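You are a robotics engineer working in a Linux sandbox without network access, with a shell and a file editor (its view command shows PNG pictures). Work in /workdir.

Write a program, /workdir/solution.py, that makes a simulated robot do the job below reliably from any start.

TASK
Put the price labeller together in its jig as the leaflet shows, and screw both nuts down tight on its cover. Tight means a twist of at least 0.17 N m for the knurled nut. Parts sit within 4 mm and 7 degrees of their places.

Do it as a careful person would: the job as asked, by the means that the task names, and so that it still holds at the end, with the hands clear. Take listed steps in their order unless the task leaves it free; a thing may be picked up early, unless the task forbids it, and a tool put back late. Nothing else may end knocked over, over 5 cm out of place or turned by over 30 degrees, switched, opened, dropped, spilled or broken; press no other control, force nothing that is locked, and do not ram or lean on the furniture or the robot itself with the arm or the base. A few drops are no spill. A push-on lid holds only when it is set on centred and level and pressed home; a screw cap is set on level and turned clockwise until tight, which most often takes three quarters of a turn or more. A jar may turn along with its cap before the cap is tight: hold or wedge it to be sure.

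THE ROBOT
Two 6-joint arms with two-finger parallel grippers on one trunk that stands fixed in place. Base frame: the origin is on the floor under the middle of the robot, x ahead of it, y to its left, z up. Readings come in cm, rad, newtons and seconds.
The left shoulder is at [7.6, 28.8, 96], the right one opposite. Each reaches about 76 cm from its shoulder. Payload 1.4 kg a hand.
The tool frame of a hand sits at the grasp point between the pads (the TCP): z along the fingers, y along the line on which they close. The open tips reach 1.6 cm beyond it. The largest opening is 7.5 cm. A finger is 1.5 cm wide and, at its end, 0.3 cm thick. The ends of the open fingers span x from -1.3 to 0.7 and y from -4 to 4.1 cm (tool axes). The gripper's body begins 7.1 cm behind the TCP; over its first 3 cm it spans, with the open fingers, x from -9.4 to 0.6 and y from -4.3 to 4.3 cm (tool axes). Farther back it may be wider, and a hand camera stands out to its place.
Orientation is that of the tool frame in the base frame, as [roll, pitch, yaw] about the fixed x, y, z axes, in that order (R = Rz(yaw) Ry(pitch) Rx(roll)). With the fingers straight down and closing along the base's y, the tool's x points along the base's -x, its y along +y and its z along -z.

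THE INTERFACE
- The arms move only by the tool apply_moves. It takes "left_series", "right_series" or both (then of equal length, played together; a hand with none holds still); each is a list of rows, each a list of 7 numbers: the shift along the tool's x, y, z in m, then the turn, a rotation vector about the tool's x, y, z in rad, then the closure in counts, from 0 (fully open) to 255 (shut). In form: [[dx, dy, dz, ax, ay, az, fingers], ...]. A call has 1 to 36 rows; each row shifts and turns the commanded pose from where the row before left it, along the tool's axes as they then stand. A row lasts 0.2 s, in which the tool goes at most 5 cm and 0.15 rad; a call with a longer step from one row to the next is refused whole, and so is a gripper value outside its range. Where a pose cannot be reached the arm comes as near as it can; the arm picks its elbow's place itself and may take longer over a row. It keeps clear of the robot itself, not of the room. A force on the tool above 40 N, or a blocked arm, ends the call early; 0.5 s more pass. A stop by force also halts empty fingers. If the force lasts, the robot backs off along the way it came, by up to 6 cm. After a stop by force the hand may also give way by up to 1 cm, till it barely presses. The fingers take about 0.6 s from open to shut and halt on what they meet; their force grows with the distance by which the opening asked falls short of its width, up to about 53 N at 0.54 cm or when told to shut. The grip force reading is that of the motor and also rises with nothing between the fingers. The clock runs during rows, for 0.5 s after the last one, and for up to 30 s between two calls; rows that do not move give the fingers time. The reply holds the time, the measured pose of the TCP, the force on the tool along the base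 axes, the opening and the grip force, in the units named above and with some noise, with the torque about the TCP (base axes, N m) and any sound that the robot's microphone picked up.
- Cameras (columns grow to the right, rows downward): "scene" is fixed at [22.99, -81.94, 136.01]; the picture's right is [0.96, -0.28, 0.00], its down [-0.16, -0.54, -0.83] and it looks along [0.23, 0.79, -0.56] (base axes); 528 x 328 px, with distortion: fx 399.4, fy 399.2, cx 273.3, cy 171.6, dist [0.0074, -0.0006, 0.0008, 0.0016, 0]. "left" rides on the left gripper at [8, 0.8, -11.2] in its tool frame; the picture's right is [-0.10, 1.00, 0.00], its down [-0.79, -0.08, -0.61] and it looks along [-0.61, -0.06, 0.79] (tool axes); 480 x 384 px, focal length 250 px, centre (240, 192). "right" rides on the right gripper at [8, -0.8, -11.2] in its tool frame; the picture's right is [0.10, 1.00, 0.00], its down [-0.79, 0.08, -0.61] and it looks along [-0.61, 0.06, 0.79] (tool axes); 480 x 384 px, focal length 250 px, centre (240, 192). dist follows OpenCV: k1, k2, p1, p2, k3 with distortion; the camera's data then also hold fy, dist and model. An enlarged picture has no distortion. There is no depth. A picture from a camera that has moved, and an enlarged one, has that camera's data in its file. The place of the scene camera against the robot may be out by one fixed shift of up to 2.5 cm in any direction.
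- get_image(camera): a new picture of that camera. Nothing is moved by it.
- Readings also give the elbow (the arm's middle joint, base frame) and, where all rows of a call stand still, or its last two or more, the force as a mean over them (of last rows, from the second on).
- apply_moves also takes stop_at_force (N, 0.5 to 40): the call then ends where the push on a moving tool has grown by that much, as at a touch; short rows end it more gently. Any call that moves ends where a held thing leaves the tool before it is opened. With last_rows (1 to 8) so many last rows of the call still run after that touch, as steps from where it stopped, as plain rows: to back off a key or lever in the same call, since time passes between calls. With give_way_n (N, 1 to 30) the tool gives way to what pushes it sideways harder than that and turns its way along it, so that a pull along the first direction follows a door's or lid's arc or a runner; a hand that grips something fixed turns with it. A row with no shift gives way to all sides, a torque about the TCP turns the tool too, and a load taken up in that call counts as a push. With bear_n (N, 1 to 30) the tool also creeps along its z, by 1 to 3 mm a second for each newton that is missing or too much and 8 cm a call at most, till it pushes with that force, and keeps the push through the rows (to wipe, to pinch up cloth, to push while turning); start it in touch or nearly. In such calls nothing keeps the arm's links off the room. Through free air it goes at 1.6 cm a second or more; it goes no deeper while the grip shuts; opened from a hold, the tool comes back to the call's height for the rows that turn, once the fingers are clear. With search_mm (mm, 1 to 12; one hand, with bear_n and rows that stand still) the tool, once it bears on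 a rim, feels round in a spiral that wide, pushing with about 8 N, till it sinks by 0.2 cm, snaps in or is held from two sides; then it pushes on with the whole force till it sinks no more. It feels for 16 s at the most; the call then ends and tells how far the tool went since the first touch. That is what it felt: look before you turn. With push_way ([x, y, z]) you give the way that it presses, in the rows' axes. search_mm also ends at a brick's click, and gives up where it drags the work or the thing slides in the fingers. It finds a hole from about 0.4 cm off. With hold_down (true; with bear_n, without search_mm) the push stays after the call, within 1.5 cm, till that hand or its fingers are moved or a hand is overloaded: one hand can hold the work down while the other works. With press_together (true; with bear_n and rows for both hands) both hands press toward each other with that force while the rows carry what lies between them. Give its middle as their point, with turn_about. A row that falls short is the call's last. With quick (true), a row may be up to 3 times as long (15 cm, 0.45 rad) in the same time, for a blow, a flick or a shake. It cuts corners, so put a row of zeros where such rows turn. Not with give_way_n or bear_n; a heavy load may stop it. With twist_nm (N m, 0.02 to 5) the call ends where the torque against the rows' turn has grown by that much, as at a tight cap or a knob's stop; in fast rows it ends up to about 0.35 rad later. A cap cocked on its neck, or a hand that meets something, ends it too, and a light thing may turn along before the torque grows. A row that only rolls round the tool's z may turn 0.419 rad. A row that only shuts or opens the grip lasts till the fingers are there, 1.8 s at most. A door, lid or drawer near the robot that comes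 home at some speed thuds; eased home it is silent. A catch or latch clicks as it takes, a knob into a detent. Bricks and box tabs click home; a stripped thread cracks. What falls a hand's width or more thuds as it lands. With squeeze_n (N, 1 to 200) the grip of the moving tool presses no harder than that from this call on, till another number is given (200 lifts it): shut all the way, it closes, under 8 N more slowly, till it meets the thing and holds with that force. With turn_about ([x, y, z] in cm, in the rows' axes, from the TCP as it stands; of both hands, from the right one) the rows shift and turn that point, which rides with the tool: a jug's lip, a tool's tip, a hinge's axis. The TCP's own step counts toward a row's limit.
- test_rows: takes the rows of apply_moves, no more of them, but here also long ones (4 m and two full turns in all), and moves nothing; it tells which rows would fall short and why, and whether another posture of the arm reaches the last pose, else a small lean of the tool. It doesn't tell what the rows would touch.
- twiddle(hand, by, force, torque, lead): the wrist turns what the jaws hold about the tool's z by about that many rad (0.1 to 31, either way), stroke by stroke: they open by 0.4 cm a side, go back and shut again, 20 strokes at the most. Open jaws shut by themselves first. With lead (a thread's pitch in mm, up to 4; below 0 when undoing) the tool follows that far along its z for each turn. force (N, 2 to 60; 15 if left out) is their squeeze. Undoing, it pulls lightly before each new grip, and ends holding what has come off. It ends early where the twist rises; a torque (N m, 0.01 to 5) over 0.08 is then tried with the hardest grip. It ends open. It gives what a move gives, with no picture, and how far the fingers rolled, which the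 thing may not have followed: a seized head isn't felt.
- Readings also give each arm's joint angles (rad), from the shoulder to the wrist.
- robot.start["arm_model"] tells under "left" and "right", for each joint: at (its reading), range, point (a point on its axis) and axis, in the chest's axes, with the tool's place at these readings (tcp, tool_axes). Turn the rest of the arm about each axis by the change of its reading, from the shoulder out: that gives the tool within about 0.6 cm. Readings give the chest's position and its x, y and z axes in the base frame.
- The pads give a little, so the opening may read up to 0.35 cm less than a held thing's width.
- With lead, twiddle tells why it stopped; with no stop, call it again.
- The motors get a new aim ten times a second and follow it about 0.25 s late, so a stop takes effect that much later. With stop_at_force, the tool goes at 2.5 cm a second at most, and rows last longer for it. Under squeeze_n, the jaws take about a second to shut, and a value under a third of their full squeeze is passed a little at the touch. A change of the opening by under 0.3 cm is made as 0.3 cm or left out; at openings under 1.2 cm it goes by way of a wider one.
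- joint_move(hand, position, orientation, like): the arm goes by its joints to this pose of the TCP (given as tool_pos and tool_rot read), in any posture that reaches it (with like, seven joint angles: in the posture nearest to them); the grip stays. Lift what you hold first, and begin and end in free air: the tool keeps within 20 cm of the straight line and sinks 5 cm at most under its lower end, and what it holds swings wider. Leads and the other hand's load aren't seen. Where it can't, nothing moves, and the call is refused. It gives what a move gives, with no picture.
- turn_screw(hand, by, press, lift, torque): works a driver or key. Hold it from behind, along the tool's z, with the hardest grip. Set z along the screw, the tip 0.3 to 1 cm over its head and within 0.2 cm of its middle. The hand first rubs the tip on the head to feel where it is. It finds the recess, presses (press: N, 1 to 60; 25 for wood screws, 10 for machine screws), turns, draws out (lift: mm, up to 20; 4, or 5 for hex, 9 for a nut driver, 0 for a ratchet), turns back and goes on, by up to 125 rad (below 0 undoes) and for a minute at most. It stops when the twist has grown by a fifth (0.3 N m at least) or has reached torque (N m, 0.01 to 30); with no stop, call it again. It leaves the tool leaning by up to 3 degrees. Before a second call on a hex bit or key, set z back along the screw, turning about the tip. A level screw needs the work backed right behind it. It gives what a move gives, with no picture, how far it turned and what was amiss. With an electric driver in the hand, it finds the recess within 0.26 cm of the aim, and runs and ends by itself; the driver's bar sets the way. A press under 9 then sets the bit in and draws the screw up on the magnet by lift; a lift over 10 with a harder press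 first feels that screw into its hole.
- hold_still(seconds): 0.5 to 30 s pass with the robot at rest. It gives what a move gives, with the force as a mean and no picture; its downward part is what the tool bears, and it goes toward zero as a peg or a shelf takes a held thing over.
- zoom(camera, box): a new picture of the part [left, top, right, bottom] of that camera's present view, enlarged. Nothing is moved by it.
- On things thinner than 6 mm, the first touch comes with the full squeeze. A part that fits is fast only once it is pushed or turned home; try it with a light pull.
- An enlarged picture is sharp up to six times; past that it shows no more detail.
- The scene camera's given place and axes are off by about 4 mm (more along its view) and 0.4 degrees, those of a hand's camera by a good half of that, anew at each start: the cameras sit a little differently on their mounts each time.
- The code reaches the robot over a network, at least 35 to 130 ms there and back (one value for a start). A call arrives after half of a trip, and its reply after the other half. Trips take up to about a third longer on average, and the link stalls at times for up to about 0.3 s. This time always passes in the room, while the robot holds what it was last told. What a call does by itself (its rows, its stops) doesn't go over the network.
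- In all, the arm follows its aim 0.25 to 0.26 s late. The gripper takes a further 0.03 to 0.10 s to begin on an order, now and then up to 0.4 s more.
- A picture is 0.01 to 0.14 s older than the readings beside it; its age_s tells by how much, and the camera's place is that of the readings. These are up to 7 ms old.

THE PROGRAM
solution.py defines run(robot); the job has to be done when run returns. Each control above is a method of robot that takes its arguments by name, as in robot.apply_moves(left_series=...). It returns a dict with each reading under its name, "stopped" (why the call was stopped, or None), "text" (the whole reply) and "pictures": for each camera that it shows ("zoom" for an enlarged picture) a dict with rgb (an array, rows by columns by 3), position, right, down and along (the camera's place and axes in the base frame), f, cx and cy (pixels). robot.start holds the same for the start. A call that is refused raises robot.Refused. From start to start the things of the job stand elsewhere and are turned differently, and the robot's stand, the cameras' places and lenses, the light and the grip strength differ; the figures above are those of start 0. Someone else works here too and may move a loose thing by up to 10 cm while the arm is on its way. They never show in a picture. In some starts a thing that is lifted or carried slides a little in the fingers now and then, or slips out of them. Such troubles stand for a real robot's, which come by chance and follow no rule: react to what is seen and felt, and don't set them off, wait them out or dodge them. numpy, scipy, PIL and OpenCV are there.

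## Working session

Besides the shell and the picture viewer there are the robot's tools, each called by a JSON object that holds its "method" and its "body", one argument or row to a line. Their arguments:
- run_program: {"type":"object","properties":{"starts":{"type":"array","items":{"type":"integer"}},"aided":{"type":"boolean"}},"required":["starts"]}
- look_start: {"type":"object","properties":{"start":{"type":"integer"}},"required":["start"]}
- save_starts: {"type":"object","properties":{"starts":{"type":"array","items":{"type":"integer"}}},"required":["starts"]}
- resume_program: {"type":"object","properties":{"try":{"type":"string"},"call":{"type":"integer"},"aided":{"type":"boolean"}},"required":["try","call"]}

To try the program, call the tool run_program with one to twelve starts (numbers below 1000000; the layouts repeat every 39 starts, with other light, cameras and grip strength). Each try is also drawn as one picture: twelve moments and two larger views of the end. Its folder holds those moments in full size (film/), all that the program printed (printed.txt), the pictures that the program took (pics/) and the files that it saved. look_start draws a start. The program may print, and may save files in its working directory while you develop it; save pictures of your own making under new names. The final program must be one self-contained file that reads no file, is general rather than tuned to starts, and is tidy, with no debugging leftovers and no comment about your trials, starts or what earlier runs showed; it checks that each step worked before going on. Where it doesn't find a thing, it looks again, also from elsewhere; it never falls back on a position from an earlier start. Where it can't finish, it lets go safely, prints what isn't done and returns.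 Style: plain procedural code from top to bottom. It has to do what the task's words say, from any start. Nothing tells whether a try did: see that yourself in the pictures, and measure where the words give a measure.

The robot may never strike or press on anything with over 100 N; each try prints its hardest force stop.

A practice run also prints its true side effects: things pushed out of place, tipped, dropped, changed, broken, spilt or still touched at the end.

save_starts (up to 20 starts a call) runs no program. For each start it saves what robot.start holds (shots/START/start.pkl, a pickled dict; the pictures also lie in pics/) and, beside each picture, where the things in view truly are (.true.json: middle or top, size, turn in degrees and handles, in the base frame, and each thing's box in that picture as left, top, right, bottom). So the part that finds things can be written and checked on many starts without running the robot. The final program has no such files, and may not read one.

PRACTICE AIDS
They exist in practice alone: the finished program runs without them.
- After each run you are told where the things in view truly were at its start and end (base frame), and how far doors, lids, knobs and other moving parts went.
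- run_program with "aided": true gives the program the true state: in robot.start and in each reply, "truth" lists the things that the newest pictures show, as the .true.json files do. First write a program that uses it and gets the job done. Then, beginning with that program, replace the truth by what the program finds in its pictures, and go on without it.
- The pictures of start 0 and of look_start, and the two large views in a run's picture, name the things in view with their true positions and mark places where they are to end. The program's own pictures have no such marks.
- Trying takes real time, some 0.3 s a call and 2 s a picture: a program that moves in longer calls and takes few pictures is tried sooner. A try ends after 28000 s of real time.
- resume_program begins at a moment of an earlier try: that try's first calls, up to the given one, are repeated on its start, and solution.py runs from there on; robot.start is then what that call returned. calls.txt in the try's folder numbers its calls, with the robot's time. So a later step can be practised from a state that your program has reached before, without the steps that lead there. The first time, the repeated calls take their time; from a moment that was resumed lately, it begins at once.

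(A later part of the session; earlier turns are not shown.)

```bash
cd /workdir; cat src/g_plan.py src/i_nuts.py src/c_room.py
```

```text
# ---------------------------------------------------------------- choosing how to take a part and where to bring it

# The block that the fingers take (its pose in the part and its half sizes), heights for the fingertips over its
# underside, the squeeze in N, and how high over its seat the part first meets what guides it.
HANDLING = {kind: dict(zip(("block", "half", "tips", "squeeze", "entry"), values)) for kind, values in {
    "print head": (flat(0, 0, 0.8), (1.77, 1.175, 0.77), (0.8, 0.4), 20, 0.64),
    "ink roller": (flat(0, 0, 1.0), (0.75, 0.75, 1.0), (0.6, 0.9, 1.2), 12, 2.16),
    "feed wheel": (flat(0, 0, 1.0), (1.28, 1.28, 1.0), (0.6, 0.9, 1.2), 20, 2.16),
    "lever": (flat(-0.33, -4.98, 0.98, -0.094), (0.55, 6.0, 0.97), (0.5, 0.95), 30, 2.16),
    "spring": (flat(0, 0, 0.6), (0.6, 2.0, 0.6), (0.2,), 15, 0.78),
    "label roll": (flat(0, 0, 1.09), (2.8, 2.8, 1.09), (0.7, 1.1, 1.5), 15, 1.98),
    "cover": (flat(1.62, 1.69, 1.87), (2.5, 2.5, 0.63), (0.22,), 45, 2.2),
    "nut": (flat(0, 0, 0.6), (1.18, 1.18, 0.6), (0.28,), 20, 0.25)}.items()}
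ALONG_LEVER = np.array([(-0.1, -4.2, 0), (0, 0, 0), (-0.05, 3.4, 0)])
CARRY_HEIGHT = TABLE + 9.3


def tip_pose(pitch, tip):
    """The tool's pose with its fingers astride the origin and ending so high over it."""
    rotation = hand_turn(0, pitch)
    near, far = rotation @ (0.7, 0, 1.6), rotation @ (-0.45, 0, 1.6)
    return frame((-near[0] - np.clip(0.57 - 0.65 * pitch, 0, 0.9), 0, tip - min(near[2], far[2])), rotation)


def grasps(kind, pose):
    """Ways to hold the part from above as it lies: the tool's pose in the part's frame, the width held, a cost."""
    block, half = HANDLING[kind]["block"], HANDLING[kind]["half"]
    axes, found = np.eye(3), []
    for k, up in [(k, sign * axes[k]) for k in range(3) for sign in (1, -1)]:
        if (pose @ block)[2, :3] @ up < 0.6 or half[k] > 3:
            continue
        standing = up[2] > 0
        spots = ALONG_LEVER if kind == "lever" and k == 0 else np.zeros((1, 3))
        closing = [sign * axes[j] for j in range(3) for sign in (1, -1) if j != k and half[j] < 3]
        if kind in ROUND or kind == "cover":
            closing = [axes[1]] if standing else [axes[1], -axes[1]]
        for across, spot in itertools.product(closing, spots):
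            hold = block @ frame(spot - half[k] * up, np.c_[np.cross(across, up), across, up])
            for rank, tip in enumerate(HANDLING[kind]["tips"] if standing else (half[k] - 0.45, half[k] - 0.28)):
                found += [{"pose": hold @ tip_pose(pitch, tip), "width": 2 * abs(across @ half), "standing": standing,
                           "cost": 0.12 * rank} for pitch in np.radians(np.arange(-28, 60, 7))]
    return found


@functools.lru_cache(maxsize=None)
def symmetries(kind):
    """Moves of a part in its own frame that leave it as it was."""
    if kind in ROUND:
        return [flat(0, 0, 0, yaw) for yaw in np.radians(np.arange(0, 360, 10))]
    if kind == "spring":
        return [spun(kind, (0, roll, 0)) @ flat(0, 0, 0, yaw) for roll in (0, 0.2, -0.2, 0.4, -0.4) for yaw in (0, np.pi)]
    return [np.eye(4)]


def on_boss(grasp):
    """The cover's round boss can be held from any side."""
    boss = HANDLING["cover"]["block"]
    return [dict(grasp, pose=boss @ flat(0, 0, 0, yaw) @ inverse(boss) @ grasp["pose"])
            for yaw in np.radians(np.arange(0, 360, 10))]


def lifted(pose):
    return shifted(pose, max(2.5, CARRY_HEIGHT - pose[2, 3]) * UP)


def strain(arm, pose):
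    """How awkward a pose is for the arm, with the way up from it; infinite where it is out of reach."""
    if pose[2, 2] > -0.25 or not reachable(arm, pose, 0.06) or not reachable(arm, lifted(pose), 0.03):
        return np.inf
    angles = angles_for(arm, pose)
    mishaps = sum(np.linalg.norm(pose[:3, 3] - other[:3, 3]) < 2 and np.linalg.norm(pose[:3, :3] - other[:3, :3]) < 0.5
                  for other in arm["mishaps"])
    return (0.7 * abs(np.arcsin(pose[2, 0]) + 0.12) + abs(pose[2, 1]) + 0.1 * abs(angles[5]) + 0.2 * abs(angles[4])
            + 1.2 * max(0.0, 1.05 - angles[2]) + 2 * max(0.0, 0.2 - slack(arm, angles)) + 0.6 * mishaps)


def way_in(pose):
    """The steepest direction in which a part slides between the fingers."""
    return unit(UP - pose[2, 1] * pose[:3, 1])


def crowding(things, pose, opening):
    """How tight it is for the hand at and over this pose; infinite where it would touch something."""
    hand = hand_shape(round(opening, 1))
    gap = room(things, hand, pose)
    for rise in (1.2, 3.5, 7.0):
        if gap > 0.09:
            gap = min(gap, room(things, hand, shifted(pose, rise * way_in(pose))))
    return 2.5 * max(0.0, 0.45 - gap) if gap > 0.09 else np.inf


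def best_hold(arm, things, poses, grasp, margins, limit=np.inf):
    """Of the part's poses, the one at which this grasp costs least: (cost, pose, opening of the fingers)."""
    best = (limit, None, None)
    costs = [strain(arm, pose @ grasp["pose"]) for pose in poses]
    for k in np.argsort(costs):
        for rank, margin in enumerate(margins):
            if costs[k] + 0.5 * rank < best[0]:
                cost = costs[k] + 0.5 * rank + crowding(things, poses[k] @ grasp["pose"], grasp["width"] + margin)
                if cost < best[0]:
                    best = (cost, poses[k], grasp["width"] + margin)
    return best if best[1] is not None else (np.inf, None, None)


def alike_poses(kind, pose):
    return [pose @ symmetry for symmetry in symmetries(kind)] if abs(pose[2, 2]) > 0.6 else [pose]


def holds_at(scene, part, pose, picking):
    """Every way for either arm to hold the part at this pose, the cheapest first."""
    kind = part["kind"]
    things = scene["things"] if picking else others(scene["things"], part)
    choices = grasps(kind, pose)
    if kind == "cover":
        choices = [turned for grasp in choices for turned in on_boss(grasp)]
    found = []
    for arm in scene["arms"]:
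        for grasp in choices:
            cost, at, opening = best_hold(arm, things, alike_poses(kind, pose), grasp, (1.2, 0.7) if picking else (0.6,))
            if at is not None:
                if kind == "spring" and not picking:
                    cost += 4 * max(0.0, -np.arcsin(grasp["pose"][2, 0]) - 0.3)
                found.append({"arm": arm, "grasp": grasp, "pose": at,
                              "opening": opening, "cost": cost + grasp["cost"]})
    return sorted(found, key=lambda hold: hold["cost"])


def set_down_turns(kind, pose):
    """Orientations in which to put a part down so that it comes to lie better: (cost, as held, as it settles)."""
    if lean(pose) < 0.9:
        return [(0.0, np.eye(3), np.eye(3))]
    axes = [unit(np.cross(pose[:3, 2], UP))]
    if lean(pose) > 2.2:
        axes = [sign * pose[:3, k] for k in (0, 1) for sign in (1, -1)]
    turns = []
    for axis in axes:
        whole = lean(pose) if lean(pose) < 2.2 else lean(pose) - np.pi / 2
        turns += [(2 * short, turn(axis * (whole - short)) @ pose[:3, :3], turn(axis * whole) @ pose[:3, :3])
                  for short in (0.0, 0.15, 0.28, 0.4)]
    return turns


def laid(things, kind, spot, rotation, gap):
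    """The pose in which a part turned this way hangs so far over the spot."""
    pose = frame(rotation=rotation)
    lowest = carry(pose, SHAPES[kind]["points"])[:, 2].min()
    return shifted(pose, np.r_[spot[:2] - middle_of(kind, pose)[:2], support(things, spot) + gap - lowest])


def free_spots(scene, part, arms, count):
    """Places with room for the part that suit these arms, some way apart."""
    things, size = others(scene["things"], part), min(size_of(part["kind"]), 4.0)
    spots = [carry(scene["jig"], (x, y, 0)) for x in np.arange(-20, 14, 2.0) for y in np.arange(-38, 39, 2.0)]
    spots.sort(key=lambda spot: sum(abs(np.linalg.norm((spot - arm["base"])[:2]) - 38) for arm in arms)
               + 0.1 * np.linalg.norm(spot - part["pose"][:3, 3]))
    pad, chosen = box_shape(-size - 1, size + 1, -size - 1, size + 1, 0, 0.6), []
    for spot in spots:
        level = {support(things, corner) for corner in around(spot, size + 1)}
        if (len(level) == 1 and spot[0] > 25 and all(np.linalg.norm(spot - other) > 5 for other in chosen)
                and room(things, pad, flat(*spot[:2], level.pop() + 0.3)) > 0.2):
            chosen.append(spot)
            if len(chosen) == count:
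                break
    return chosen


def varied(holds, count):
    """The cheapest holds, with no two of them nearly the same."""
    chosen = []
    for hold in holds:
        gaps = (difference(hold["grasp"]["pose"], other["grasp"]["pose"]) for other in chosen)
        if len(chosen) < count and all(np.linalg.norm(gap[3:]) > 0.2 or np.linalg.norm(gap[:3]) > 3 for gap in gaps):
            chosen.append(hold)
    return chosen


def plan_halfway(scene, part, picks, places):
    """The best way to put the part down where it can be taken better."""
    kind, things = part["kind"], others(scene["things"], part)
    best = {"cost": np.inf}
    lying = lean(part["pose"]) > 0.9
    for first in scene["arms"]:
        takes = varied([hold for hold in picks if hold["arm"] is first], 24 if lying else 6)
        for second in scene["arms"]:
            gives = varied([hold for hold in places if hold["arm"] is second], 5)
            for spot in free_spots(scene, part, (first, second), 5) if takes and (gives or not places) else []:
                for yaw in np.radians([0] if kind in ROUND and not lying else np.arange(0, 360, 20)):
                    for extra, held, settled in set_down_turns(kind, part["pose"]):
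                        spin = turn(yaw * UP)
                        down, rest = laid(things, kind, spot, spin @ held, 0.1), laid(things, kind, spot, spin @ settled, 0)
                        best = cheaper_halfway(best, part, things, (down, rest, extra), takes, gives)
    return best


def cheaper_halfway(best, part, things, stop, takes, gives):
    """The plan by way of this stop if it beats the best one so far, else that one."""
    kind, (down, rest, extra) = part["kind"], stop
    least = gives[0]["cost"] if gives else 0.0
    if takes[0]["cost"] + extra + least >= best["cost"] or room(things, part["shape"], shifted(rest, 0.7 * UP)) < 0.6:
        return best
    downs = alike_poses(kind, down) if lean(part["pose"]) < 0.9 else [shifted(down, k * UP) for k in (0, 0.5, 1)]
    first = (best["cost"] - extra - least, None, None)
    for take in takes:
        cost, at, _ = best_hold(take["arm"], things, downs, take["grasp"], (0.8,), first[0] - take["cost"])
        first = (cost + take["cost"], take, at) if at is not None else first
    if first[1] is None:
        return best
    second = 4.0
    for give in gives if lean(rest) < 0.9 else []:
        second = min(second, give["cost"] + best_hold(give["arm"], things, alike_poses(kind, upright(kind, rest)),
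                                                      give["grasp"], (1.2,), second - give["cost"])[0])
    cost = first[0] + extra + second
    return dict(first[1], cost=cost, goal=first[2], seats=False) if cost < best["cost"] else best


def plan_handover(scene, part, picks, places):
    """The best way for one hand to hold the part out half turned, and for the other to put it down upright."""
    kind, best = part["kind"], {"cost": np.inf}
    poses = [flat(x, 0, TABLE + 13, yaw) @ frame(-middle_of(kind, np.eye(4))) @ spun(kind, (0, roll, 0))
             for x in (32, 38) for yaw in np.radians(np.arange(0, 360, 15)) for roll in (-0.95, -0.65, 0.65, 0.95)]
    for giver, taker in (scene["arms"], scene["arms"][::-1]):
        takes = [(grasp, np.array([strain(taker, pose @ grasp["pose"]) for pose in poses]))
                 for grasp in grasps(kind, np.eye(4)) if not grasp["cost"]]
        for give in varied([hold for hold in picks if hold["arm"] is giver], 24):
            costs = give["cost"] + np.array([strain(giver, pose @ give["grasp"]["pose"]) for pose in poses])
            for grasp, more in takes:
                cost, pose, opening = np.min(costs + more), poses[np.argmin(costs + more)], grasp["width"] + 2.4
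                if cost < best["cost"]:
                    hand = new_thing("hand", hand_shape(3.5), pose @ give["grasp"]["pose"], 0.3)
                    cost += crowding([hand], pose @ grasp["pose"], opening)
                if cost < best["cost"]:
                    second = {"arm": taker, "grasp": grasp, "opening": opening, "cost": 0.0}
                    best = dict(give, cost=cost, goal=pose, seats=False, then=second)
    if best["cost"] < np.inf:
        best["then"] = plan_halfway(scene, dict(part, pose=flat(*best["goal"][:3, 3])), [best["then"]], places)
    return best if best["cost"] < np.inf and best["then"]["cost"] < np.inf else None


def plan(scene, part):
    """The best way to bring the part to its seat, or nearer to that. None if it cannot be taken."""
    picks = holds_at(scene, part, part["pose"], True)
    places = holds_at(scene, part, scene["jig"] @ part["seat"], False)
    if part["kind"] == "lever" and 0.9 < lean(part["pose"]) < 2.2:
        handover = plan_handover(scene, part, picks, places)
        if handover is not None:
            return handover
    best = {"cost": np.inf}
    for pick in picks:
        for place in places:
            same = pick["arm"] is place["arm"] and np.allclose(pick["grasp"]["pose"], place["grasp"]["pose"])
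            if same and pick["cost"] + place["cost"] < best["cost"]:
                best = dict(pick, cost=pick["cost"] + place["cost"], goal=place["pose"], seats=True)
    if best["cost"] > 3.0 + 0.8 * part["stops"]:
        halfway = plan_halfway(scene, part, picks, places)
        best = halfway if halfway["cost"] + 0.3 + part["stops"] < best["cost"] else best
    return best if best["cost"] < np.inf else None

# ---------------------------------------------------------------- screwing the nuts down

NUT_OPENING, TIGHT = 3.6, 0.32


def rolled(pose, centre, angle):
    """The pose turned clockwise about the upright line through the centre."""
    return nudged(pose, np.r_[0, 0, 0, -angle * UP], centre)


def stroke(arm, start, centre, first, last, **options):
    """Swing the hand about the upright line through the centre, between two clockwise angles from the start."""
    *via, goal = [rolled(start, centre, angle) for angle in np.linspace(first, last, 2 + int(abs(last - first) / 0.2))[1:]]
    return move(arm, goal, 2.0, via, **options)


def nut_height(nut):
    """How far the nut still is from the cover."""
    return nut["pose"][2, 3] - TABLE - NUT_DOWN


def plan_strokes(scene, nut):
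    """The arm, its first pose and the angle for the longest strokes on the nut; None if no hand has room there."""
    centre, things = np.r_[nut["pose"][:2, 3], TABLE + NUT_DOWN], others(scene["things"], nut)
    best = (0.0, None)
    for arm in scene["arms"]:
        for pitch in np.radians(np.arange(10, 55, 5)):
            poses = [flat(*centre, bearing(arm, centre) + yaw) @ tip_pose(pitch, 0.38) for yaw in np.linspace(1.2, -1.2, 25)]
            free, count = ndimage.label([reachable(arm, pose, 0.1) and reachable(arm, shifted(pose, 4 * UP), 0.05)
                                         and room(things, hand_shape(NUT_OPENING), pose) > 0.2 for pose in poses])
            for run in [np.flatnonzero(free == label + 1) for label in range(count)]:
                span = 0.1 * (len(run) - 1)
                if span > 0.55 and span + 2 - 1.5 * pitch > best[0]:
                    best = (span + 2 - 1.5 * pitch, (arm, poses[run[0]], span))
    return best[1]


def straddle(scene, arm, nut, start, span):
    """Bring the open fingers round the nut, halfway through a stroke. Gives the stroke's first pose and its centre."""
    centre = nut["pose"][:3, 3]
    start = shifted(start, max(0.0, nut_height(nut)) * UP)
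    goal = rolled(start, centre, span / 2)
    set_fingers(take_turn(scene, arm), NUT_OPENING)
    if swing(arm, lifted(goal)) or approach(arm, shifted(goal, 1.7 * UP)):
        return None
    seen = sight_part(scene, arm, nut, nut["pose"], [0.2, 0.2, 0.1, 0.005, 0.005, 0.005], 0.45)
    if seen is None:
        return None
    shift = seen[:3, 3] - centre
    if approach(arm, shifted(goal, shift + 1.7 * UP)):
        return None
    settle(arm, shifted(goal, shift), 0.1, 4)
    return (shifted(start, shift), centre + shift) if missed(arm, arm["goal"]) < 0.25 and arm["in_step"] else None


def grip_nut(arm, squeeze):
    set_fingers(arm, 0, squeeze)
    return abs(arm["width"] - 2.28) < 0.25


def feel_twist(arm, start, centre, span, friction, before=0.0):
    """Make a stroke in steps, till the nut is tight. Gives the angle reached and the twists beyond friction."""
    at, twists = 0.0, [0.0]
    while at < span and np.mean(twists[-2:]) < TIGHT:
        step = 0.3 if max(before, twists[-1]) < 0.13 else 0.07 if twists[-1] < TIGHT else 0.01
        if stroke(arm, start, centre, at, min(span, at + step), rest=3) or arm["width"] < 2:
            break
        at = min(span, at + step)
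        twists.append(arm["torque"][2] - friction)
    return at, twists


def screw(arm, start, centre, span, height):
    """Turn the nut stroke by stroke, following it down. Tells whether it bore a twist well over the one asked."""
    if stroke(arm, start, centre, span / 2, 0):
        return False
    at, twists = feel_twist(arm, start, centre, span, 0.0)
    friction, sink, twists = np.median(twists[1:] or [0.0]), span * LEAD / (2 * np.pi), [0.0]
    for left in np.arange(height, -2.5 * LEAD, -sink):
        pose = shifted(start, (max(left, 0.0) - height) * UP)
        if not arm["in_step"] or stroke(arm, pose, centre, at, 0):
            return False
        arm["trail"] = arm["trail"] + 0.5 * (angles_for(arm, pose) - arm["angles"])
        if left > 2.5 * LEAD:
            at = span
            turned = grip_nut(arm, 30) and not stroke(arm, pose, centre, 0, span, twist_nm=0.2)
        else:
            turned = grip_nut(arm, 200)
            at, twists = feel_twist(arm, pose, centre, span, friction, twists[-1]) if turned else (0.0, [0.0])
            if np.mean(twists[-2:]) >= TIGHT:
                stroke(arm, pose, centre, at, at - 0.15)
                return True
        if not turned:
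            return False
        set_fingers(arm, NUT_OPENING)
    return False


def tighten(scene, nut):
    """Screw the nut down. Tells whether it took the twist and is seen on the cover."""
    for _ in range(5):
        way = plan_strokes(scene, nut) if assemble(scene, nut) else None
        if way is None:
            return False
        arm, start, span = way
        stance = straddle(scene, arm, nut, start, span)
        tight = stance is not None and screw(arm, *stance, span, max(0.0, nut_height(nut)))
        set_fingers(arm, NUT_OPENING)
        rise(arm)
        if locate(scene, nut, flat(*nut["pose"][:2, 3], TABLE + NUT_DOWN)) and tight and nut_height(nut) < 0.25:
            return True
    return False

# ---------------------------------------------------------------- keeping clear of things

def new_thing(kind, shape, pose, berth=0.0):
    """Something in the room; the hands keep the berth from it on top of their usual clearance."""
    return put({"kind": kind, "shape": shape, "berth": berth}, pose)


def put(thing, pose):
    points = carry(pose, thing["shape"]["points"])
    thing.update(pose=pose, points=points, solids=placed(thing["shape"]["solids"], pose),
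                 low=points.min(0) - thing["berth"] - 1, high=points.max(0) + thing["berth"] + 1)
    return thing


def others(things, *left_out):
    return [thing for thing in things if not any(thing is one for one in left_out)]


def room(things, shape, pose):
    """How far the shape at this pose stays from the table and the things, up to 1 cm."""
    points = carry(pose, shape["points"])
    low, high = points.min(0), points.max(0)
    gap = min(1.0, low[2] - TABLE)
    for thing in things:
        if gap > 0 and np.all(thing["low"] < high) and np.all(thing["high"] > low):
            near = points[np.all((points > thing["low"]) & (points < thing["high"]), 1)]
            theirs = carry(inverse(pose), thing["points"][thing["points"][:, 2] > low[2] - 1])
            gap = min(gap, min(clearance(near, thing["solids"]), clearance(theirs, shape["solids"])) - thing["berth"])
    return gap


def support(things, point):
    """The height of the table or board at this point."""
    for thing in things:
        if thing["kind"] == "board" and np.all(np.abs(carry(inverse(thing["pose"]), point)[:2]) < (14.8, 9.8)):
            return TABLE + 0.8
    return TABLE
```

```bash
cd /workdir; cat src/a_geometry.py src/b_shapes.py
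```

```text
"""Put the price labeller together in its jig and tighten both nuts.

Lengths are in cm, angles in rad unless a name says degrees. Poses are 4 x 4 matrices in the base frame.
"""
import functools
import itertools

import cv2
import numpy as np
from scipy import ndimage
from scipy.optimize import least_squares
from scipy.spatial import ConvexHull
from scipy.spatial.transform import Rotation

HANDS = ("left", "right")
UP = np.array([0.0, 0.0, 1.0])
TABLE = 74.0


# ---------------------------------------------------------------- geometry

def turn(vector):
    return cv2.Rodrigues(np.asarray(vector, float))[0]


def turn_vector(rotation):
    return Rotation.from_matrix(rotation).as_rotvec()


def frame(position=(0, 0, 0), rotation=None):
    pose = np.eye(4)
    pose[:3, 3] = position
    if rotation is not None:
        pose[:3, :3] = rotation
    return pose


def flat(x, y, z, yaw=0.0):
    return frame((x, y, z), turn((0, 0, yaw)))


def inverse(pose):
    return frame(-pose[:3, :3].T @ pose[:3, 3], pose[:3, :3].T)


def carry(pose, points):
    return np.asarray(points, float) @ pose[:3, :3].T + pose[:3, 3]


def shifted(pose, shift):
    return frame(pose[:3, 3] + shift, pose[:3, :3])


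def nudged(pose, step, pivot):
    """The pose shifted by step[:3] and turned by step[3:] about the pivot."""
    rotation = turn(step[3:])
    return frame(pivot + step[:3] - rotation @ pivot, rotation) @ pose


def difference(pose, other):
    """Shift and turn that lead from the other pose to this one."""
    return np.r_[pose[:3, 3] - other[:3, 3], turn_vector(pose[:3, :3] @ other[:3, :3].T)]


def unit(vector):
    return vector / np.maximum(np.linalg.norm(vector, axis=-1, keepdims=True), 1e-9)


def squared_up(matrix):
    left, _, right = np.linalg.svd(np.asarray(matrix, float))
    return left @ right


def heading(pose):
    return np.arctan2(pose[1, 0], pose[0, 0])


def lean(pose):
    return np.arccos(np.clip(pose[2, 2], -1, 1))


def wrapped(angle, period=2 * np.pi):
    return (angle + period / 2) % period - period / 2


# ---------------------------------------------------------------- shapes as edges and convex solids

def new_shape():
    return {"points": np.zeros((0, 3)), "tangents": np.zeros((0, 3)), "barrels": [], "solids": [], "paint": {},
            "rough": 0.03}


def add_line(shape, start, end, step=0.3, margin=0.1):
    start, end = np.array(start, float), np.array(end, float)
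    length = np.linalg.norm(end - start)
    margin = min(margin, 0.3 * length)
    along = np.linspace(margin, length - margin, max(2, int(length / step)))
    tangent = (end - start) / length
    shape["points"] = np.vstack([shape["points"], start + along[:, None] * tangent])
    shape["tangents"] = np.vstack([shape["tangents"], np.tile(tangent, (len(along), 1))])


def add_loop(shape, corners, z, step=0.3, margin=0.1):
    for start, end in zip(corners, np.roll(corners, -1, axis=0)):
        add_line(shape, (*start, z), (*end, z), step, margin)


def add_ring(shape, x, y, radius, z, count=24):
    angle = np.arange(count) * 2 * np.pi / count
    spokes = np.c_[np.cos(angle), np.sin(angle), 0 * angle]
    shape["points"] = np.vstack([shape["points"], (x, y, z) + radius * spokes])
    shape["tangents"] = np.vstack([shape["tangents"], np.cross(UP, spokes)])


def prism(corners, low, high):
    """Planes (outward normal, offset) of an upright convex prism."""
    corners = np.array(corners, float)
    sides = np.roll(corners, -1, axis=0) - corners
    normals = unit(np.c_[sides[:, 1], -sides[:, 0]])
    normals *= np.sign(np.sum(normals * (corners - corners.mean(0)), 1))[:, None]
    walls = np.c_[normals, np.zeros(len(corners)), -np.sum(normals * corners, 1)]
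    return np.vstack([walls, (0, 0, 1, -high), (0, 0, -1, low)])


def rectangle(x0, x1, y0, y1):
    return np.array([(x0, y0), (x1, y0), (x1, y1), (x0, y1)], float)


def disc(x, y, radius, count=12):
    angle = np.arange(count) * 2 * np.pi / count
    return np.c_[x + radius * np.cos(angle), y + radius * np.sin(angle)]


def add_block(shape, corners, low, high, step=0.3):
    add_loop(shape, corners, high, step)
    add_loop(shape, corners, low, step)
    shape["solids"].append(prism(corners, low, high))


def add_post(shape, x, y, radius, low, high, chamfer=(0.0, 0.0), count=24):
    """An upright cylinder whose top may be chamfered by (inward, downward)."""
    shoulder = high - chamfer[1]
    add_ring(shape, x, y, radius, low, count)
    add_ring(shape, x, y, radius, shoulder, count)
    shape["barrels"].append((x, y, radius, low, shoulder))
    shape["solids"].append(prism(disc(x, y, radius), low, shoulder))
    if chamfer[1]:
        add_ring(shape, x, y, radius - chamfer[0], high, count)
        shape["solids"].append(prism(disc(x, y, radius - 0.7 * chamfer[0]), shoulder - 0.1, high))


def add_paint(shape, colour, places, z):
    shape["paint"][colour] = np.vstack([shape["paint"].get(colour, np.zeros((0, 3))), [(*at, z) for at in places]])


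def hull(points):
    return np.unique(ConvexHull(np.array(points, float)).equations.round(6), axis=0)


def inset(corners, distance):
    """An anticlockwise outline moved inward."""
    sides = unit(np.roll(corners, -1, axis=0) - corners)
    after = np.c_[-sides[:, 1], sides[:, 0]]
    before = np.roll(after, 1, axis=0)
    return corners + distance * (after + before) / (1 + np.sum(after * before, 1))[:, None]


def placed(solids, pose):
    back = inverse(pose)
    return [planes @ back for planes in solids]


def joined(shape, other, pose):
    """One shape of two; the other one stands upright at this pose in the first."""
    barrels = [(*carry(pose, (x, y, 0))[:2], radius, low + pose[2, 3], high + pose[2, 3])
               for x, y, radius, low, high in other["barrels"]]
    return dict(shape, points=np.vstack([shape["points"], carry(pose, other["points"])]),
                tangents=np.vstack([shape["tangents"], other["tangents"] @ pose[:3, :3].T]),
                solids=shape["solids"] + placed(other["solids"], pose), barrels=shape["barrels"] + barrels)


def hidden(points, eye, solids, grow=-0.02):
    """Which points the solids hide from the eye."""
    rays = eye - points
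    length = np.linalg.norm(rays, axis=1)
    rays = rays / length[:, None]
    covered = np.zeros(len(points), bool)
    for planes in solids:
        height = points @ planes[:, :3].T + planes[:, 3] - grow
        rate = rays @ planes[:, :3].T
        crossing = -height / np.where(np.abs(rate) < 1e-9, 1e-9, rate)
        entry = np.where(rate < -1e-9, crossing, 0).max(1)
        leave = np.minimum(np.where(rate >= -1e-9, crossing, np.inf).min(1), length)
        covered |= leave > entry + 0.01
    return covered


def clearances(points, solids):
    """How far each point stays from the solids, at least; below zero inside them."""
    planes = np.vstack(solids)
    firsts = np.cumsum([0] + [len(solid) for solid in solids[:-1]])
    return np.maximum.reduceat(planes[:, :3] @ points.T + planes[:, 3:], firsts, axis=0).min(0)


def clearance(points, solids):
    return clearances(points, solids).min() if len(points) and len(solids) else np.inf


# ---------------------------------------------------------------- the labeller (frame: middle of the jig, on the table)

OUTLINE = np.array([(-4.795, -1.496), (-0.596, -2.133), (-0.586, -11.31), (1.629, -11.92), (3.758, -11.314),
                    (3.751, -2.106), (5.238, -0.506), (5.238, 10.717), (3.835, 12.021), (-2.985, 12.021),
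                    (-4.795, 10.515)])
HALVES = [0, 1, 5, 6, 7, 8, 9, 10], [1, 2, 3, 4, 5]
FLOOR, RIM, COIL_PITCH = 1.64, 3.0, 0.293
NUT_DOWN, THREAD_START, LEAD = 4.35, 5.0, 0.1
LEVER_PIN, WHEEL_PIN, ROLLER_PIN, HUB = (-3.171, 0.299), (-2.575, 5.297), (-2.581, 9.295), (1.618, 1.701)
STUDS = ((3.62, 10.6), (1.6, -10.2))
POCKET, CRADLE = (1.41, 7.69), (1.594, -5.495)
JIG_PEGS = ((-5.32, 1.494), (-5.323, 7.496), (-1.118, -5.498), (1.636, -12.46), (0.419, 12.541), (5.755, 1.506),
            (5.75, 7.493), (4.275, -7.488))


def jig_shape():
    shape = new_shape()
    for corners, z, step, margin in ((rectangle(-6.911, 6.915, -13.919, 13.912), 1.178, 0.7, 0.5),
                                     (rectangle(-5.556, -2.178, -10.008, -6.508), 1.587, 0.5, 0.1)):
        add_loop(shape, corners, z, step, margin)
        shape["solids"].append(prism(corners, 0, z))
    for peg in JIG_PEGS:
        add_post(shape, *peg, 0.496, 1.18, 2.309, (0.129, 0.265), 10)
    return shape


def case_shape():
    shape = jig_shape()
    shape["solids"] += [prism(inset(OUTLINE[half], 0.1), 1.2, FLOOR) for half in HALVES]
    inner = inset(OUTLINE, 0.343)
    for k in range(len(OUTLINE)):
        a, b, c, d = OUTLINE[k - 1], OUTLINE[k], inner[k - 1], inner[k]
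        if k == 1:
            a, c = a + 0.58 * (b - a), c + 0.58 * (d - c)
        for start, end, z in ((a, b, RIM), (c, d, RIM), (a, b, 1.257), (c, d, FLOOR)):
            add_line(shape, (*start, z), (*end, z), 0.35, 0.4)
        shape["solids"].append(prism([a, b, d, c], 1.2, RIM))
    for pin, radius, chamfer in ((LEVER_PIN, 0.29, 0.103), (WHEEL_PIN, 0.271, 0.095), (ROLLER_PIN, 0.19, 0.062)):
        add_post(shape, *pin, radius, FLOOR, 3.8, (chamfer, 0.178), 10)
    add_post(shape, *HUB, 1.234, FLOOR, 3.615, (0.137, 0.244))
    for stud in STUDS:
        add_post(shape, *stud, 0.567, FLOOR, 4.0, count=14)
        add_post(shape, *stud, 0.293, 4.0, 5.2, (0.085, 0.094), 10)
    outer = rectangle(-2.186, 2.186, -1.595, 1.595) + POCKET
    lip = inset(outer, 0.232)
    for k in range(4):
        shape["solids"].append(prism([outer[k - 1], outer[k], lip[k], lip[k - 1]], FLOOR, 2.28))
    for corners, z in ((outer, 2.28), (lip, 2.28), (outer, 1.67), (inset(outer, 0.37), 1.67)):
        add_loop(shape, corners, z, 0.35, 0.3)
    add_cradle(shape, CRADLE, FLOOR, 3.38)
    return shape


def add_cradle(shape, middle, low, high):
    for end in (-1, 1):
        for side in (-1, 1):
            add_block(shape, rectangle(0.68, 0.98, 1.18, 1.83) * (side, end) + middle, low, high - 0.1)
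        shape["solids"].append(prism(rectangle(-0.68, 0.68, 1.18, 1.83) * (1, end) + middle, low, high - 0.78))
        add_block(shape, rectangle(-0.625, 0.625, 2.13, 2.43) * (1, end) + middle, low, high)


# ---------------------------------------------------------------- the parts (frames: as they sit in the case, z from below)

def ring_shape(radius, height, hole, colour, rough=0.03):
    shape = dict(new_shape(), rough=rough)
    add_post(shape, 0, 0, radius, 0, height, count=48)
    for z in (0, height):
        add_ring(shape, 0, 0, hole, z, 20)
    for z in (0.4 * height, height - 0.1):
        add_paint(shape, colour, disc(0, 0, 0.4 * hole + 0.6 * radius, 8), z)
    return shape


def roll_shape():
    shape = ring_shape(2.793, 2.18, 1.486, "pale")
    add_ring(shape, 0, 0, 1.3, 2.18, 20)
    add_paint(shape, "brown", disc(0, 0, 1.36), 2.18)
    return shape


def head_shape():
    shape = new_shape()
    add_block(shape, rectangle(-1.77, 1.77, -1.175, 1.175), 0.03, 1.57, 0.2)
    shape["barrels"] += [(x, y, 0.1, 0.1, 1.47) for x, y in rectangle(-1.67, 1.67, -1.075, 1.075)]
    add_post(shape, 0.882, 0, 0.658, 1.57, 2.165)
    add_loop(shape, rectangle(-1.38, -0.451, -1.046, 1.046), 1.57, 0.2)
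    add_paint(shape, "dark", [(x, y) for x in (-1.5, -0.5, 0.5, 1.5) for y in (-0.95, 0.95)], 0.3)
    add_paint(shape, "dark", [(-0.15, -0.9), (-0.15, 0.9), (1.5, -0.95), (1.5, 0.95)], 1.5)
    add_paint(shape, "pale", disc(0.882, 0, 0.3, 6), 2.165)
    return shape


def lever_shape():
    shape = new_shape()
    add_post(shape, 0, 0, 0.898, 0, 1.96, count=30)
    for z in (0, 1.96):
        add_ring(shape, 0, 0, 0.35, z, 16)
    back = np.array([(0.496, -0.8), (0.221, -5.0), (-0.482, -11.03)])
    front = np.array([(-0.58, -0.8), (-0.879, -4.96), (-1.6, -10.75)])
    for z in (0.02, 1.94):
        add_line(shape, (*back[2], z), (*front[2], z), 0.1, 0.35)
    for k in (0, 1):
        for side in (back, front):
            for z in (0.02, 1.94):
                add_line(shape, (*side[k], z), (*side[k + 1], z), 0.3, 0.15 + 0.2 * k)
        shape["solids"].append(prism([back[k], back[k + 1], front[k + 1], front[k]], 0.02, 1.94))
        add_paint(shape, "grey", np.linspace(back[k] + front[k], back[k + 1] + front[k + 1], 7)[:-1] / 2, 1.0)
    return shape


def spring_shape():
    shape = dict(new_shape(), rod=(0.56, 1.93, 0.6), rough=0.12)
    for y in (-2, -1, 0, 1, 2):
        around = disc(0, 0.6, 0.6, 8)
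        shape["points"] = np.vstack([shape["points"], np.insert(around, 1, y, axis=1)])
    shape["solids"].append(hull((shape["points"] - 0.6 * UP) * 0.85 + 0.6 * UP))
    add_paint(shape, "coil", [(x, y) for x in (-0.25, 0.25) for y in np.linspace(-1.6, 1.6, 7)], 0.6)
    add_paint(shape, "plain", [(x, y) for x in (-0.95, 0.95) for y in (-1.6, -0.5, 0.5, 1.6)] + [(0, -2.5), (0, 2.5)], 0.6)
    return shape


def cover_shape():
    shape = new_shape()
    for z in (0.09, 1.245):
        add_loop(shape, inset(OUTLINE, -0.016), z, 0.4, 0.45)
    shape["solids"] += [prism(OUTLINE[half], 0, 1.245) for half in HALVES]
    add_post(shape, 1.62, 1.69, 2.504, 1.245, 2.5, (0.2, 0.21), 36)
    for stud in STUDS:
        add_ring(shape, *stud, 0.4, 1.245, 14)
    add_paint(shape, "orange", inset(OUTLINE, 0.8), 1.245)
    return shape


# ---------------------------------------------------------------- what else stands on the table, and the hand

def board_shape(pegs):
    shape = new_shape()
    add_block(shape, rectangle(-15, 15, -10, 10), 0, 0.78, 1.0)
    for x, y, radius in pegs:
        add_post(shape, x, y, radius, 0.8, 1.7, count=8)
    return shape


def parts_board_shape():
    shape = board_shape([(-11.3, 5.4, 0.25), (2.8, -5, 0.2), (10.2, -5, 0.25), (9.8, 4.5, 1.2)])
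    add_cradle(shape, (-5.2, -0.3), 0.8, 2.4)
    return shape


def leaflet_shape():
    shape = new_shape()
    face = np.array([(0, -21, 0), (0, 21, 0), (14, 21, 26.5), (14, -21, 26.5)])
    for start, end in zip(face, np.roll(face, -1, axis=0)):
        add_line(shape, start, end, 1.2)
    shape["solids"].append(hull(np.vstack([face, face * (0, 1, 0) + (19.3, 0, 0)])))
    return shape


def box_shape(x0, x1, y0, y1, low, high):
    shape = new_shape()
    add_block(shape, rectangle(x0, x1, y0, y1), low, high, 2.0)
    return shape


def finger_corners(side, opening):
    """Corners of a finger's cross-sections, from its tip backward."""
    return [[(x, side * (opening / 2 + y), z) for x in (far, 0.7) for y in (0, thick)]
            for z, far, thick in ((1.6, -0.45, 0.24), (-1.2, -3.7, 0.66), (-3.8, -7.6, 1.75), (-6.5, -9.6, 2.9))]


@functools.lru_cache(maxsize=None)
def hand_shape(opening):
    shape = new_shape()
    for side in (-1, 1):
        sections = np.array(finger_corners(side, opening))
        for near, far, step in zip(sections, sections[1:], (0.3, 1, 1.5)):
            shape["solids"].append(hull(np.vstack([near, far])))
            for start, end in zip(near, far):
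                add_line(shape, start, end, step, 0)
        add_line(shape, sections[0, 0], sections[0, 2], 0.25, 0)
    bodies = ([(x, y, z) for x in (-9.6, 0.8) for y in (-4.4, 4.4) for z in (-6.5, -10)],
              [(x, y, z) for x, y in disc(-4.4, 0, 3.6, 8) for z in (-10, -20)],
              [(x, y, z) for x, z in ((8.7, -10.65), (10.3, -12), (9, -13.8), (7.1, -12.3)) for y in (-2.3, 2.3)])
    shape["points"] = np.vstack([shape["points"], *bodies])
    shape["solids"] += [hull(body) for body in bodies]
    return shape


def fingertips_shape(opening):
    """The edges of the fingers that the hand's own camera sees."""
    shape = new_shape()
    for side in (-1, 1):
        tip, inner, outer = ([(0.7, side * (opening / 2 + y), z) for y, z in line] for line in (
            ((0.03, 1.56), (0.2, 1.58)), ((0, 1.35), (0, -1.2)), ((0.24, 1.35), (0.65, -1.15), (1.38, -2.95))))
        for start, end, step in ((*tip, 0.02), (*inner, 0.2), (*outer[:2], 0.12), (*outer[1:], 0.12)):
            add_line(shape, start, end, step, 0.02)
    return shape


CASE, LEAFLET = case_shape(), leaflet_shape()
BOARDS = parts_board_shape(), board_shape([(-5, 6.3, 0.25), (5, 6.3, 0.25)])
SHAPES = {"print head": head_shape(), "ink roller": ring_shape(0.748, 2.0, 0.304, "purple"),
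          "feed wheel": ring_shape(1.279, 1.98, 0.401, "blue", 0.06), "lever": lever_shape(), "spring": spring_shape(),
          "label roll": roll_shape(), "cover": cover_shape(), "nut": ring_shape(1.175, 1.193, 0.389, "yellow", 0.06)}
ROUND = ("ink roller", "feed wheel", "label roll", "nut")
```

```bash
cd /workdir; cat src/c_fit.py; cat vv.py
```

```text
# ---------------------------------------------------------------- fitting a shape to pictures

def project(view, points):
    seen = carry(inverse(view["pose"]), points)
    return seen[..., :2] / np.maximum(seen[..., 2:], 1e-3) * view["f"] + view["centre"]


def sample(image, pixels):
    pixels = (pixels - 0.5).astype(np.float32)
    return cv2.remap(image, pixels[..., 0], pixels[..., 1], cv2.INTER_LINEAR, borderMode=cv2.BORDER_REPLICATE)


def in_picture(view, pixels, border=0):
    height, width = view["rgb"].shape[:2]
    return np.all((pixels > border) & (pixels < (width - border, height - border)), axis=-1)


def rod_outline(radius, half, height, eye):
    """The contour of a rod that lies along y."""
    away, towards = np.hypot(eye[0], eye[2] - height), np.arctan2(eye[2] - height, eye[0])
    graze = np.arccos(min(1.0, radius / away))
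    marks = [(towards + side * graze, y, 0) for side in (-1, 1) for y in np.linspace(0.2 - half, half - 0.2, 18)]
    for end in (-half, half):
        facing = (eye[1] - end) * end > 0
        marks += [(towards + facing * np.pi + angle, end, 1) for angle in np.linspace(-1.1, 1.1, 14)]
    angle, y, across = np.transpose(marks)
    return (np.c_[radius * np.cos(angle), y, height + radius * np.sin(angle)],
            np.c_[-across * np.sin(angle), 1 - across, across * np.cos(angle)])


def outline(shape, eye):
    """The shape's edges and the contours of its round parts, in its own frame."""
    if "rod" in shape:
        return rod_outline(*shape["rod"], eye)
    points, tangents = [shape["points"]], [shape["tangents"]]
    for x, y, radius, low, high in shape["barrels"]:
        away = np.hypot(eye[0] - x, eye[1] - y)
        bearing = np.arctan2(eye[1] - y, eye[0] - x)
        for side in (-1, 1):
            angle = bearing + side * np.arccos(min(1.0, radius / away))
            z = np.linspace(low, high, 10)[1:-1]
            points.append(np.c_[0 * z + x + radius * np.cos(angle), 0 * z + y + radius * np.sin(angle), z])
            tangents.append(np.tile(UP, (len(z), 1)))
    return np.vstack(points), np.vstack(tangents)


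def visible_edges(shape, pose, view, blockers):
    eye = view["pose"][:3, 3]
    own_eye = carry(inverse(pose), eye)
    points, tangents = outline(shape, own_eye)
    world = carry(pose, points)
    keep = np.flatnonzero(in_picture(view, project(view, world), 4) & ((world - eye) @ view["pose"][:3, 2] > 2))
    keep = keep[~hidden(points[keep], own_eye, [] if "rod" in shape else shape["solids"])]
    keep = keep[~hidden(world[keep], eye, view["blockers"] + list(blockers), grow=0.08)]
    return keep, points[keep], tangents[keep]


def edge_strength(view, pixels, normals, reach):
    """How strong an edge is at each offset along each normal, from 0 to 1."""
    offsets = np.arange(-reach - 1, reach + 2)
    across = pixels[:, None] + offsets[None, :, None] * normals[:, None]
    along = np.c_[-normals[:, 1], normals[:, 0]][:, None]
    colours = sum(sample(view["smooth"], across + k * along) for k in (-2, -1, 0, 1, 2)) / 5
    change = np.linalg.norm(colours[:, 2:] - colours[:, :-2], axis=2)
    return change / (change + 0.12 * colours[:, 1:-1].max(2) + 6)


def edge_terms(view, pose, points, tangents, pivot):
    """Pixels and normals of edge points, and how a step of the pose moves them along these normals."""
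    world = carry(pose, points)
    pixels = project(view, world)
    along = unit(project(view, world + 0.01 * tangents @ pose[:3, :3].T) - pixels)
    normals = np.c_[-along[:, 1], along[:, 0]]
    seen = carry(inverse(view["pose"]), world)
    slope = np.c_[normals, -np.sum(normals * seen[:, :2], 1) / seen[:, 2]] * view["f"] / seen[:, 2:]
    slope = slope @ view["pose"][:3, :3].T
    return pixels, normals, np.c_[slope, np.cross(world - pivot, slope)]


def nearest_edges(strength, width):
    """Offset and strength of the likeliest edge on each profile."""
    reach = strength.shape[1] // 2
    offsets = np.arange(-reach, reach + 1)
    peaks = np.zeros_like(strength)
    inner = strength[:, 1:-1]
    peaks[:, 1:-1] = inner * (inner >= strength[:, :-2]) * (inner > strength[:, 2:]) * (inner > 0.17)
    best = np.clip(np.argmax(peaks * np.exp(-0.5 * (offsets / width) ** 2), 1), 1, 2 * reach - 1)
    rows = np.arange(len(best))
    before, at, after = (s / (1 - s) for s in (strength[rows, best + k] for k in (-1, 0, 1)))
    return offsets[best] + 0.5 * (before - after) / np.minimum(before - 2 * at + after, -1e-6), peaks[rows, best]


def coarse_step(terms, information, reach):
    """The step of the pose that lays most edge points on edges, by an annealed random search."""
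    random = np.random.default_rng(0)
    mean, spread = np.zeros(6), np.linalg.inv(information)
    for blur in (0.3, 0.2, 0.14, 0.1, 0.07, 0.05):
        steps = mean + random.standard_normal((500, 6)) @ np.linalg.cholesky(spread).T
        score = np.zeros(len(steps))
        for strength, slope in terms:
            half = strength.shape[1] // 2
            soft = ndimage.maximum_filter1d(strength, 1 + 2 * int(0.5 * blur * half * min(1, 0.8 / reach)), axis=1)
            soft = ndimage.gaussian_filter1d(soft, max(0.5, 0.4 * blur * half * min(1, 0.8 / reach)), axis=1)
            soft[:, [0, -1]] = np.median(soft)
            index = np.clip(np.rint(slope @ steps.T).astype(int) + half, 0, 2 * half)
            score += np.take_along_axis(soft, index, 1).sum(0)
        best = steps[np.argsort(-score)[:30]]
        mean, spread = best.mean(0), 1.3 * np.cov(best.T) + 0.03 * spread
    return best[0]


def fit_shape(shape, pose, views, spread, reach=0.5, pivot=None, blockers=(), axes=np.eye(3)):
    """Move the shape onto the edges in the views.

    The spread is the uncertainty of the given pose: three shifts and three turns about the pivot, along the
    given axes. Gives the pose, the share of its visible edges that the views bear out, and their number.
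    """
    start = pose
    pivot = pose[:3, 3] if pivot is None else pivot
    both = np.kron(np.eye(2), axes)
    information = both @ np.diag(1 / np.square(spread)) @ both.T
    widths = [width for width in (reach, reach / 2.5) if width > 0.2] + [0.15, 0.1, 0.05, 0.03]
    for width in widths:
        if width >= 0.1:
            edges = [(view, *visible_edges(shape, pose, view, blockers)[1:]) for view in views]
            edges = [entry for entry in edges if len(entry[1]) > 3]
            if not edges:
                return pose, 0.0, 0
        terms, slopes, offsets, strengths, scales = [], [], [], [], []
        for view, points, tangents in edges:
            pixels, normals, slope = edge_terms(view, pose, points, tangents, pivot)
            per_cm = np.median(np.linalg.norm(slope[:, :3], axis=1))
            soft = max(max(width, shape["rough"]) * per_cm, 1.2)
            strength = edge_strength(view, pixels, normals, int(soft if width > 0.2 else 2 * soft) + 2)
            offset, peak = nearest_edges(strength, soft)
            terms.append((strength, slope))
            slopes.append(slope)
            offsets.append(offset)
            strengths.append(peak)
            scales.append(np.full(len(offset), max(0.4 * soft, 0.6)))
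        if width > 0.2:
            pose = nudged(pose, coarse_step(terms, information * (reach / width) ** 2, width), pivot)
            continue
        slope, offset, peak, scale = (np.concatenate(part) for part in (slopes, offsets, strengths, scales))
        moved = np.r_[carry(pose @ inverse(start), pivot) - pivot, difference(pose, start)[3:]]
        step = np.zeros(6)
        for _ in range(5):
            weight = peak / (1 + ((offset - slope @ step) / scale) ** 2) ** 2 / (2 * scale) ** 2
            step = np.linalg.solve((slope.T * weight) @ slope + information,
                                   (slope.T * weight) @ offset - information @ moved)
        pose = nudged(pose, step, pivot)
    return pose, np.mean((np.abs(offset - slope @ step) < 2 * scale) & (peak > 0.25)), len(offset)

"""vv.py [-s scale] [-n] run:start:call ... -> /tmp/a.png"""
from lib import *
from PIL import Image
_C={}
def V(run,s):
    if (run,s) not in _C: _C[run,s]=pickle.load(open(f'/workdir/runs/{int(run):03d}_start{s}/V.pkl','rb'))
    return _C[run,s]
def getv(run,s,c):
    e=min(V(run,s),key=lambda e:abs(e['call']-c));v=fat(e['view']);rgb=v['rgb']
    vv,u=np.mgrid[4:rgb.shape[0]:8,4:rgb.shape[1]:8];rays=np.c_[(np.c_[u.ravel(),vv.ravel()]-v['centre'])/v['f'],np.ones(u.size)]
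    cov=hidden(carry(v['pose'],25*rays),v['pose'][:3,3],v['blockers'],grow=.25);v['free']=cv2.resize((~cov).reshape(u.shape).astype(np.float32),rgb.shape[1::-1])
    return e,v
if __name__=='__main__':
    A=sys.argv[1:];sc=.7;no=False;ims=[]
    if A[0]=='-s': sc=float(A[1]);A=A[2:]
    if A[0]=='-n': no=True;A=A[1:]
    for a in A:
        run,s,cs=a.split(':')
        for c in cs.split(','):
            e,v=getv(run,s,int(c))
            im=overlay(v,[] if no else [(CASE if f[0]=='case' else SHAPES[f[0]],f[1]) for f in e['fits']],sc)
            im=cv2.resize(im,(int(480*sc),int(384*sc)));cv2.putText(im,f"{s}:{e['call']}",(3,14),0,.5,(255,255,0),1);ims.append(im)
    n=min(len(ims),int(1400/480/sc));ims+=[ims[0]*0]*(-len(ims)%n)
    Image.fromarray(np.vstack([np.hstack(ims[i:i+n]) for i in range(0,len(ims),n)])).save('/tmp/a.png')
```

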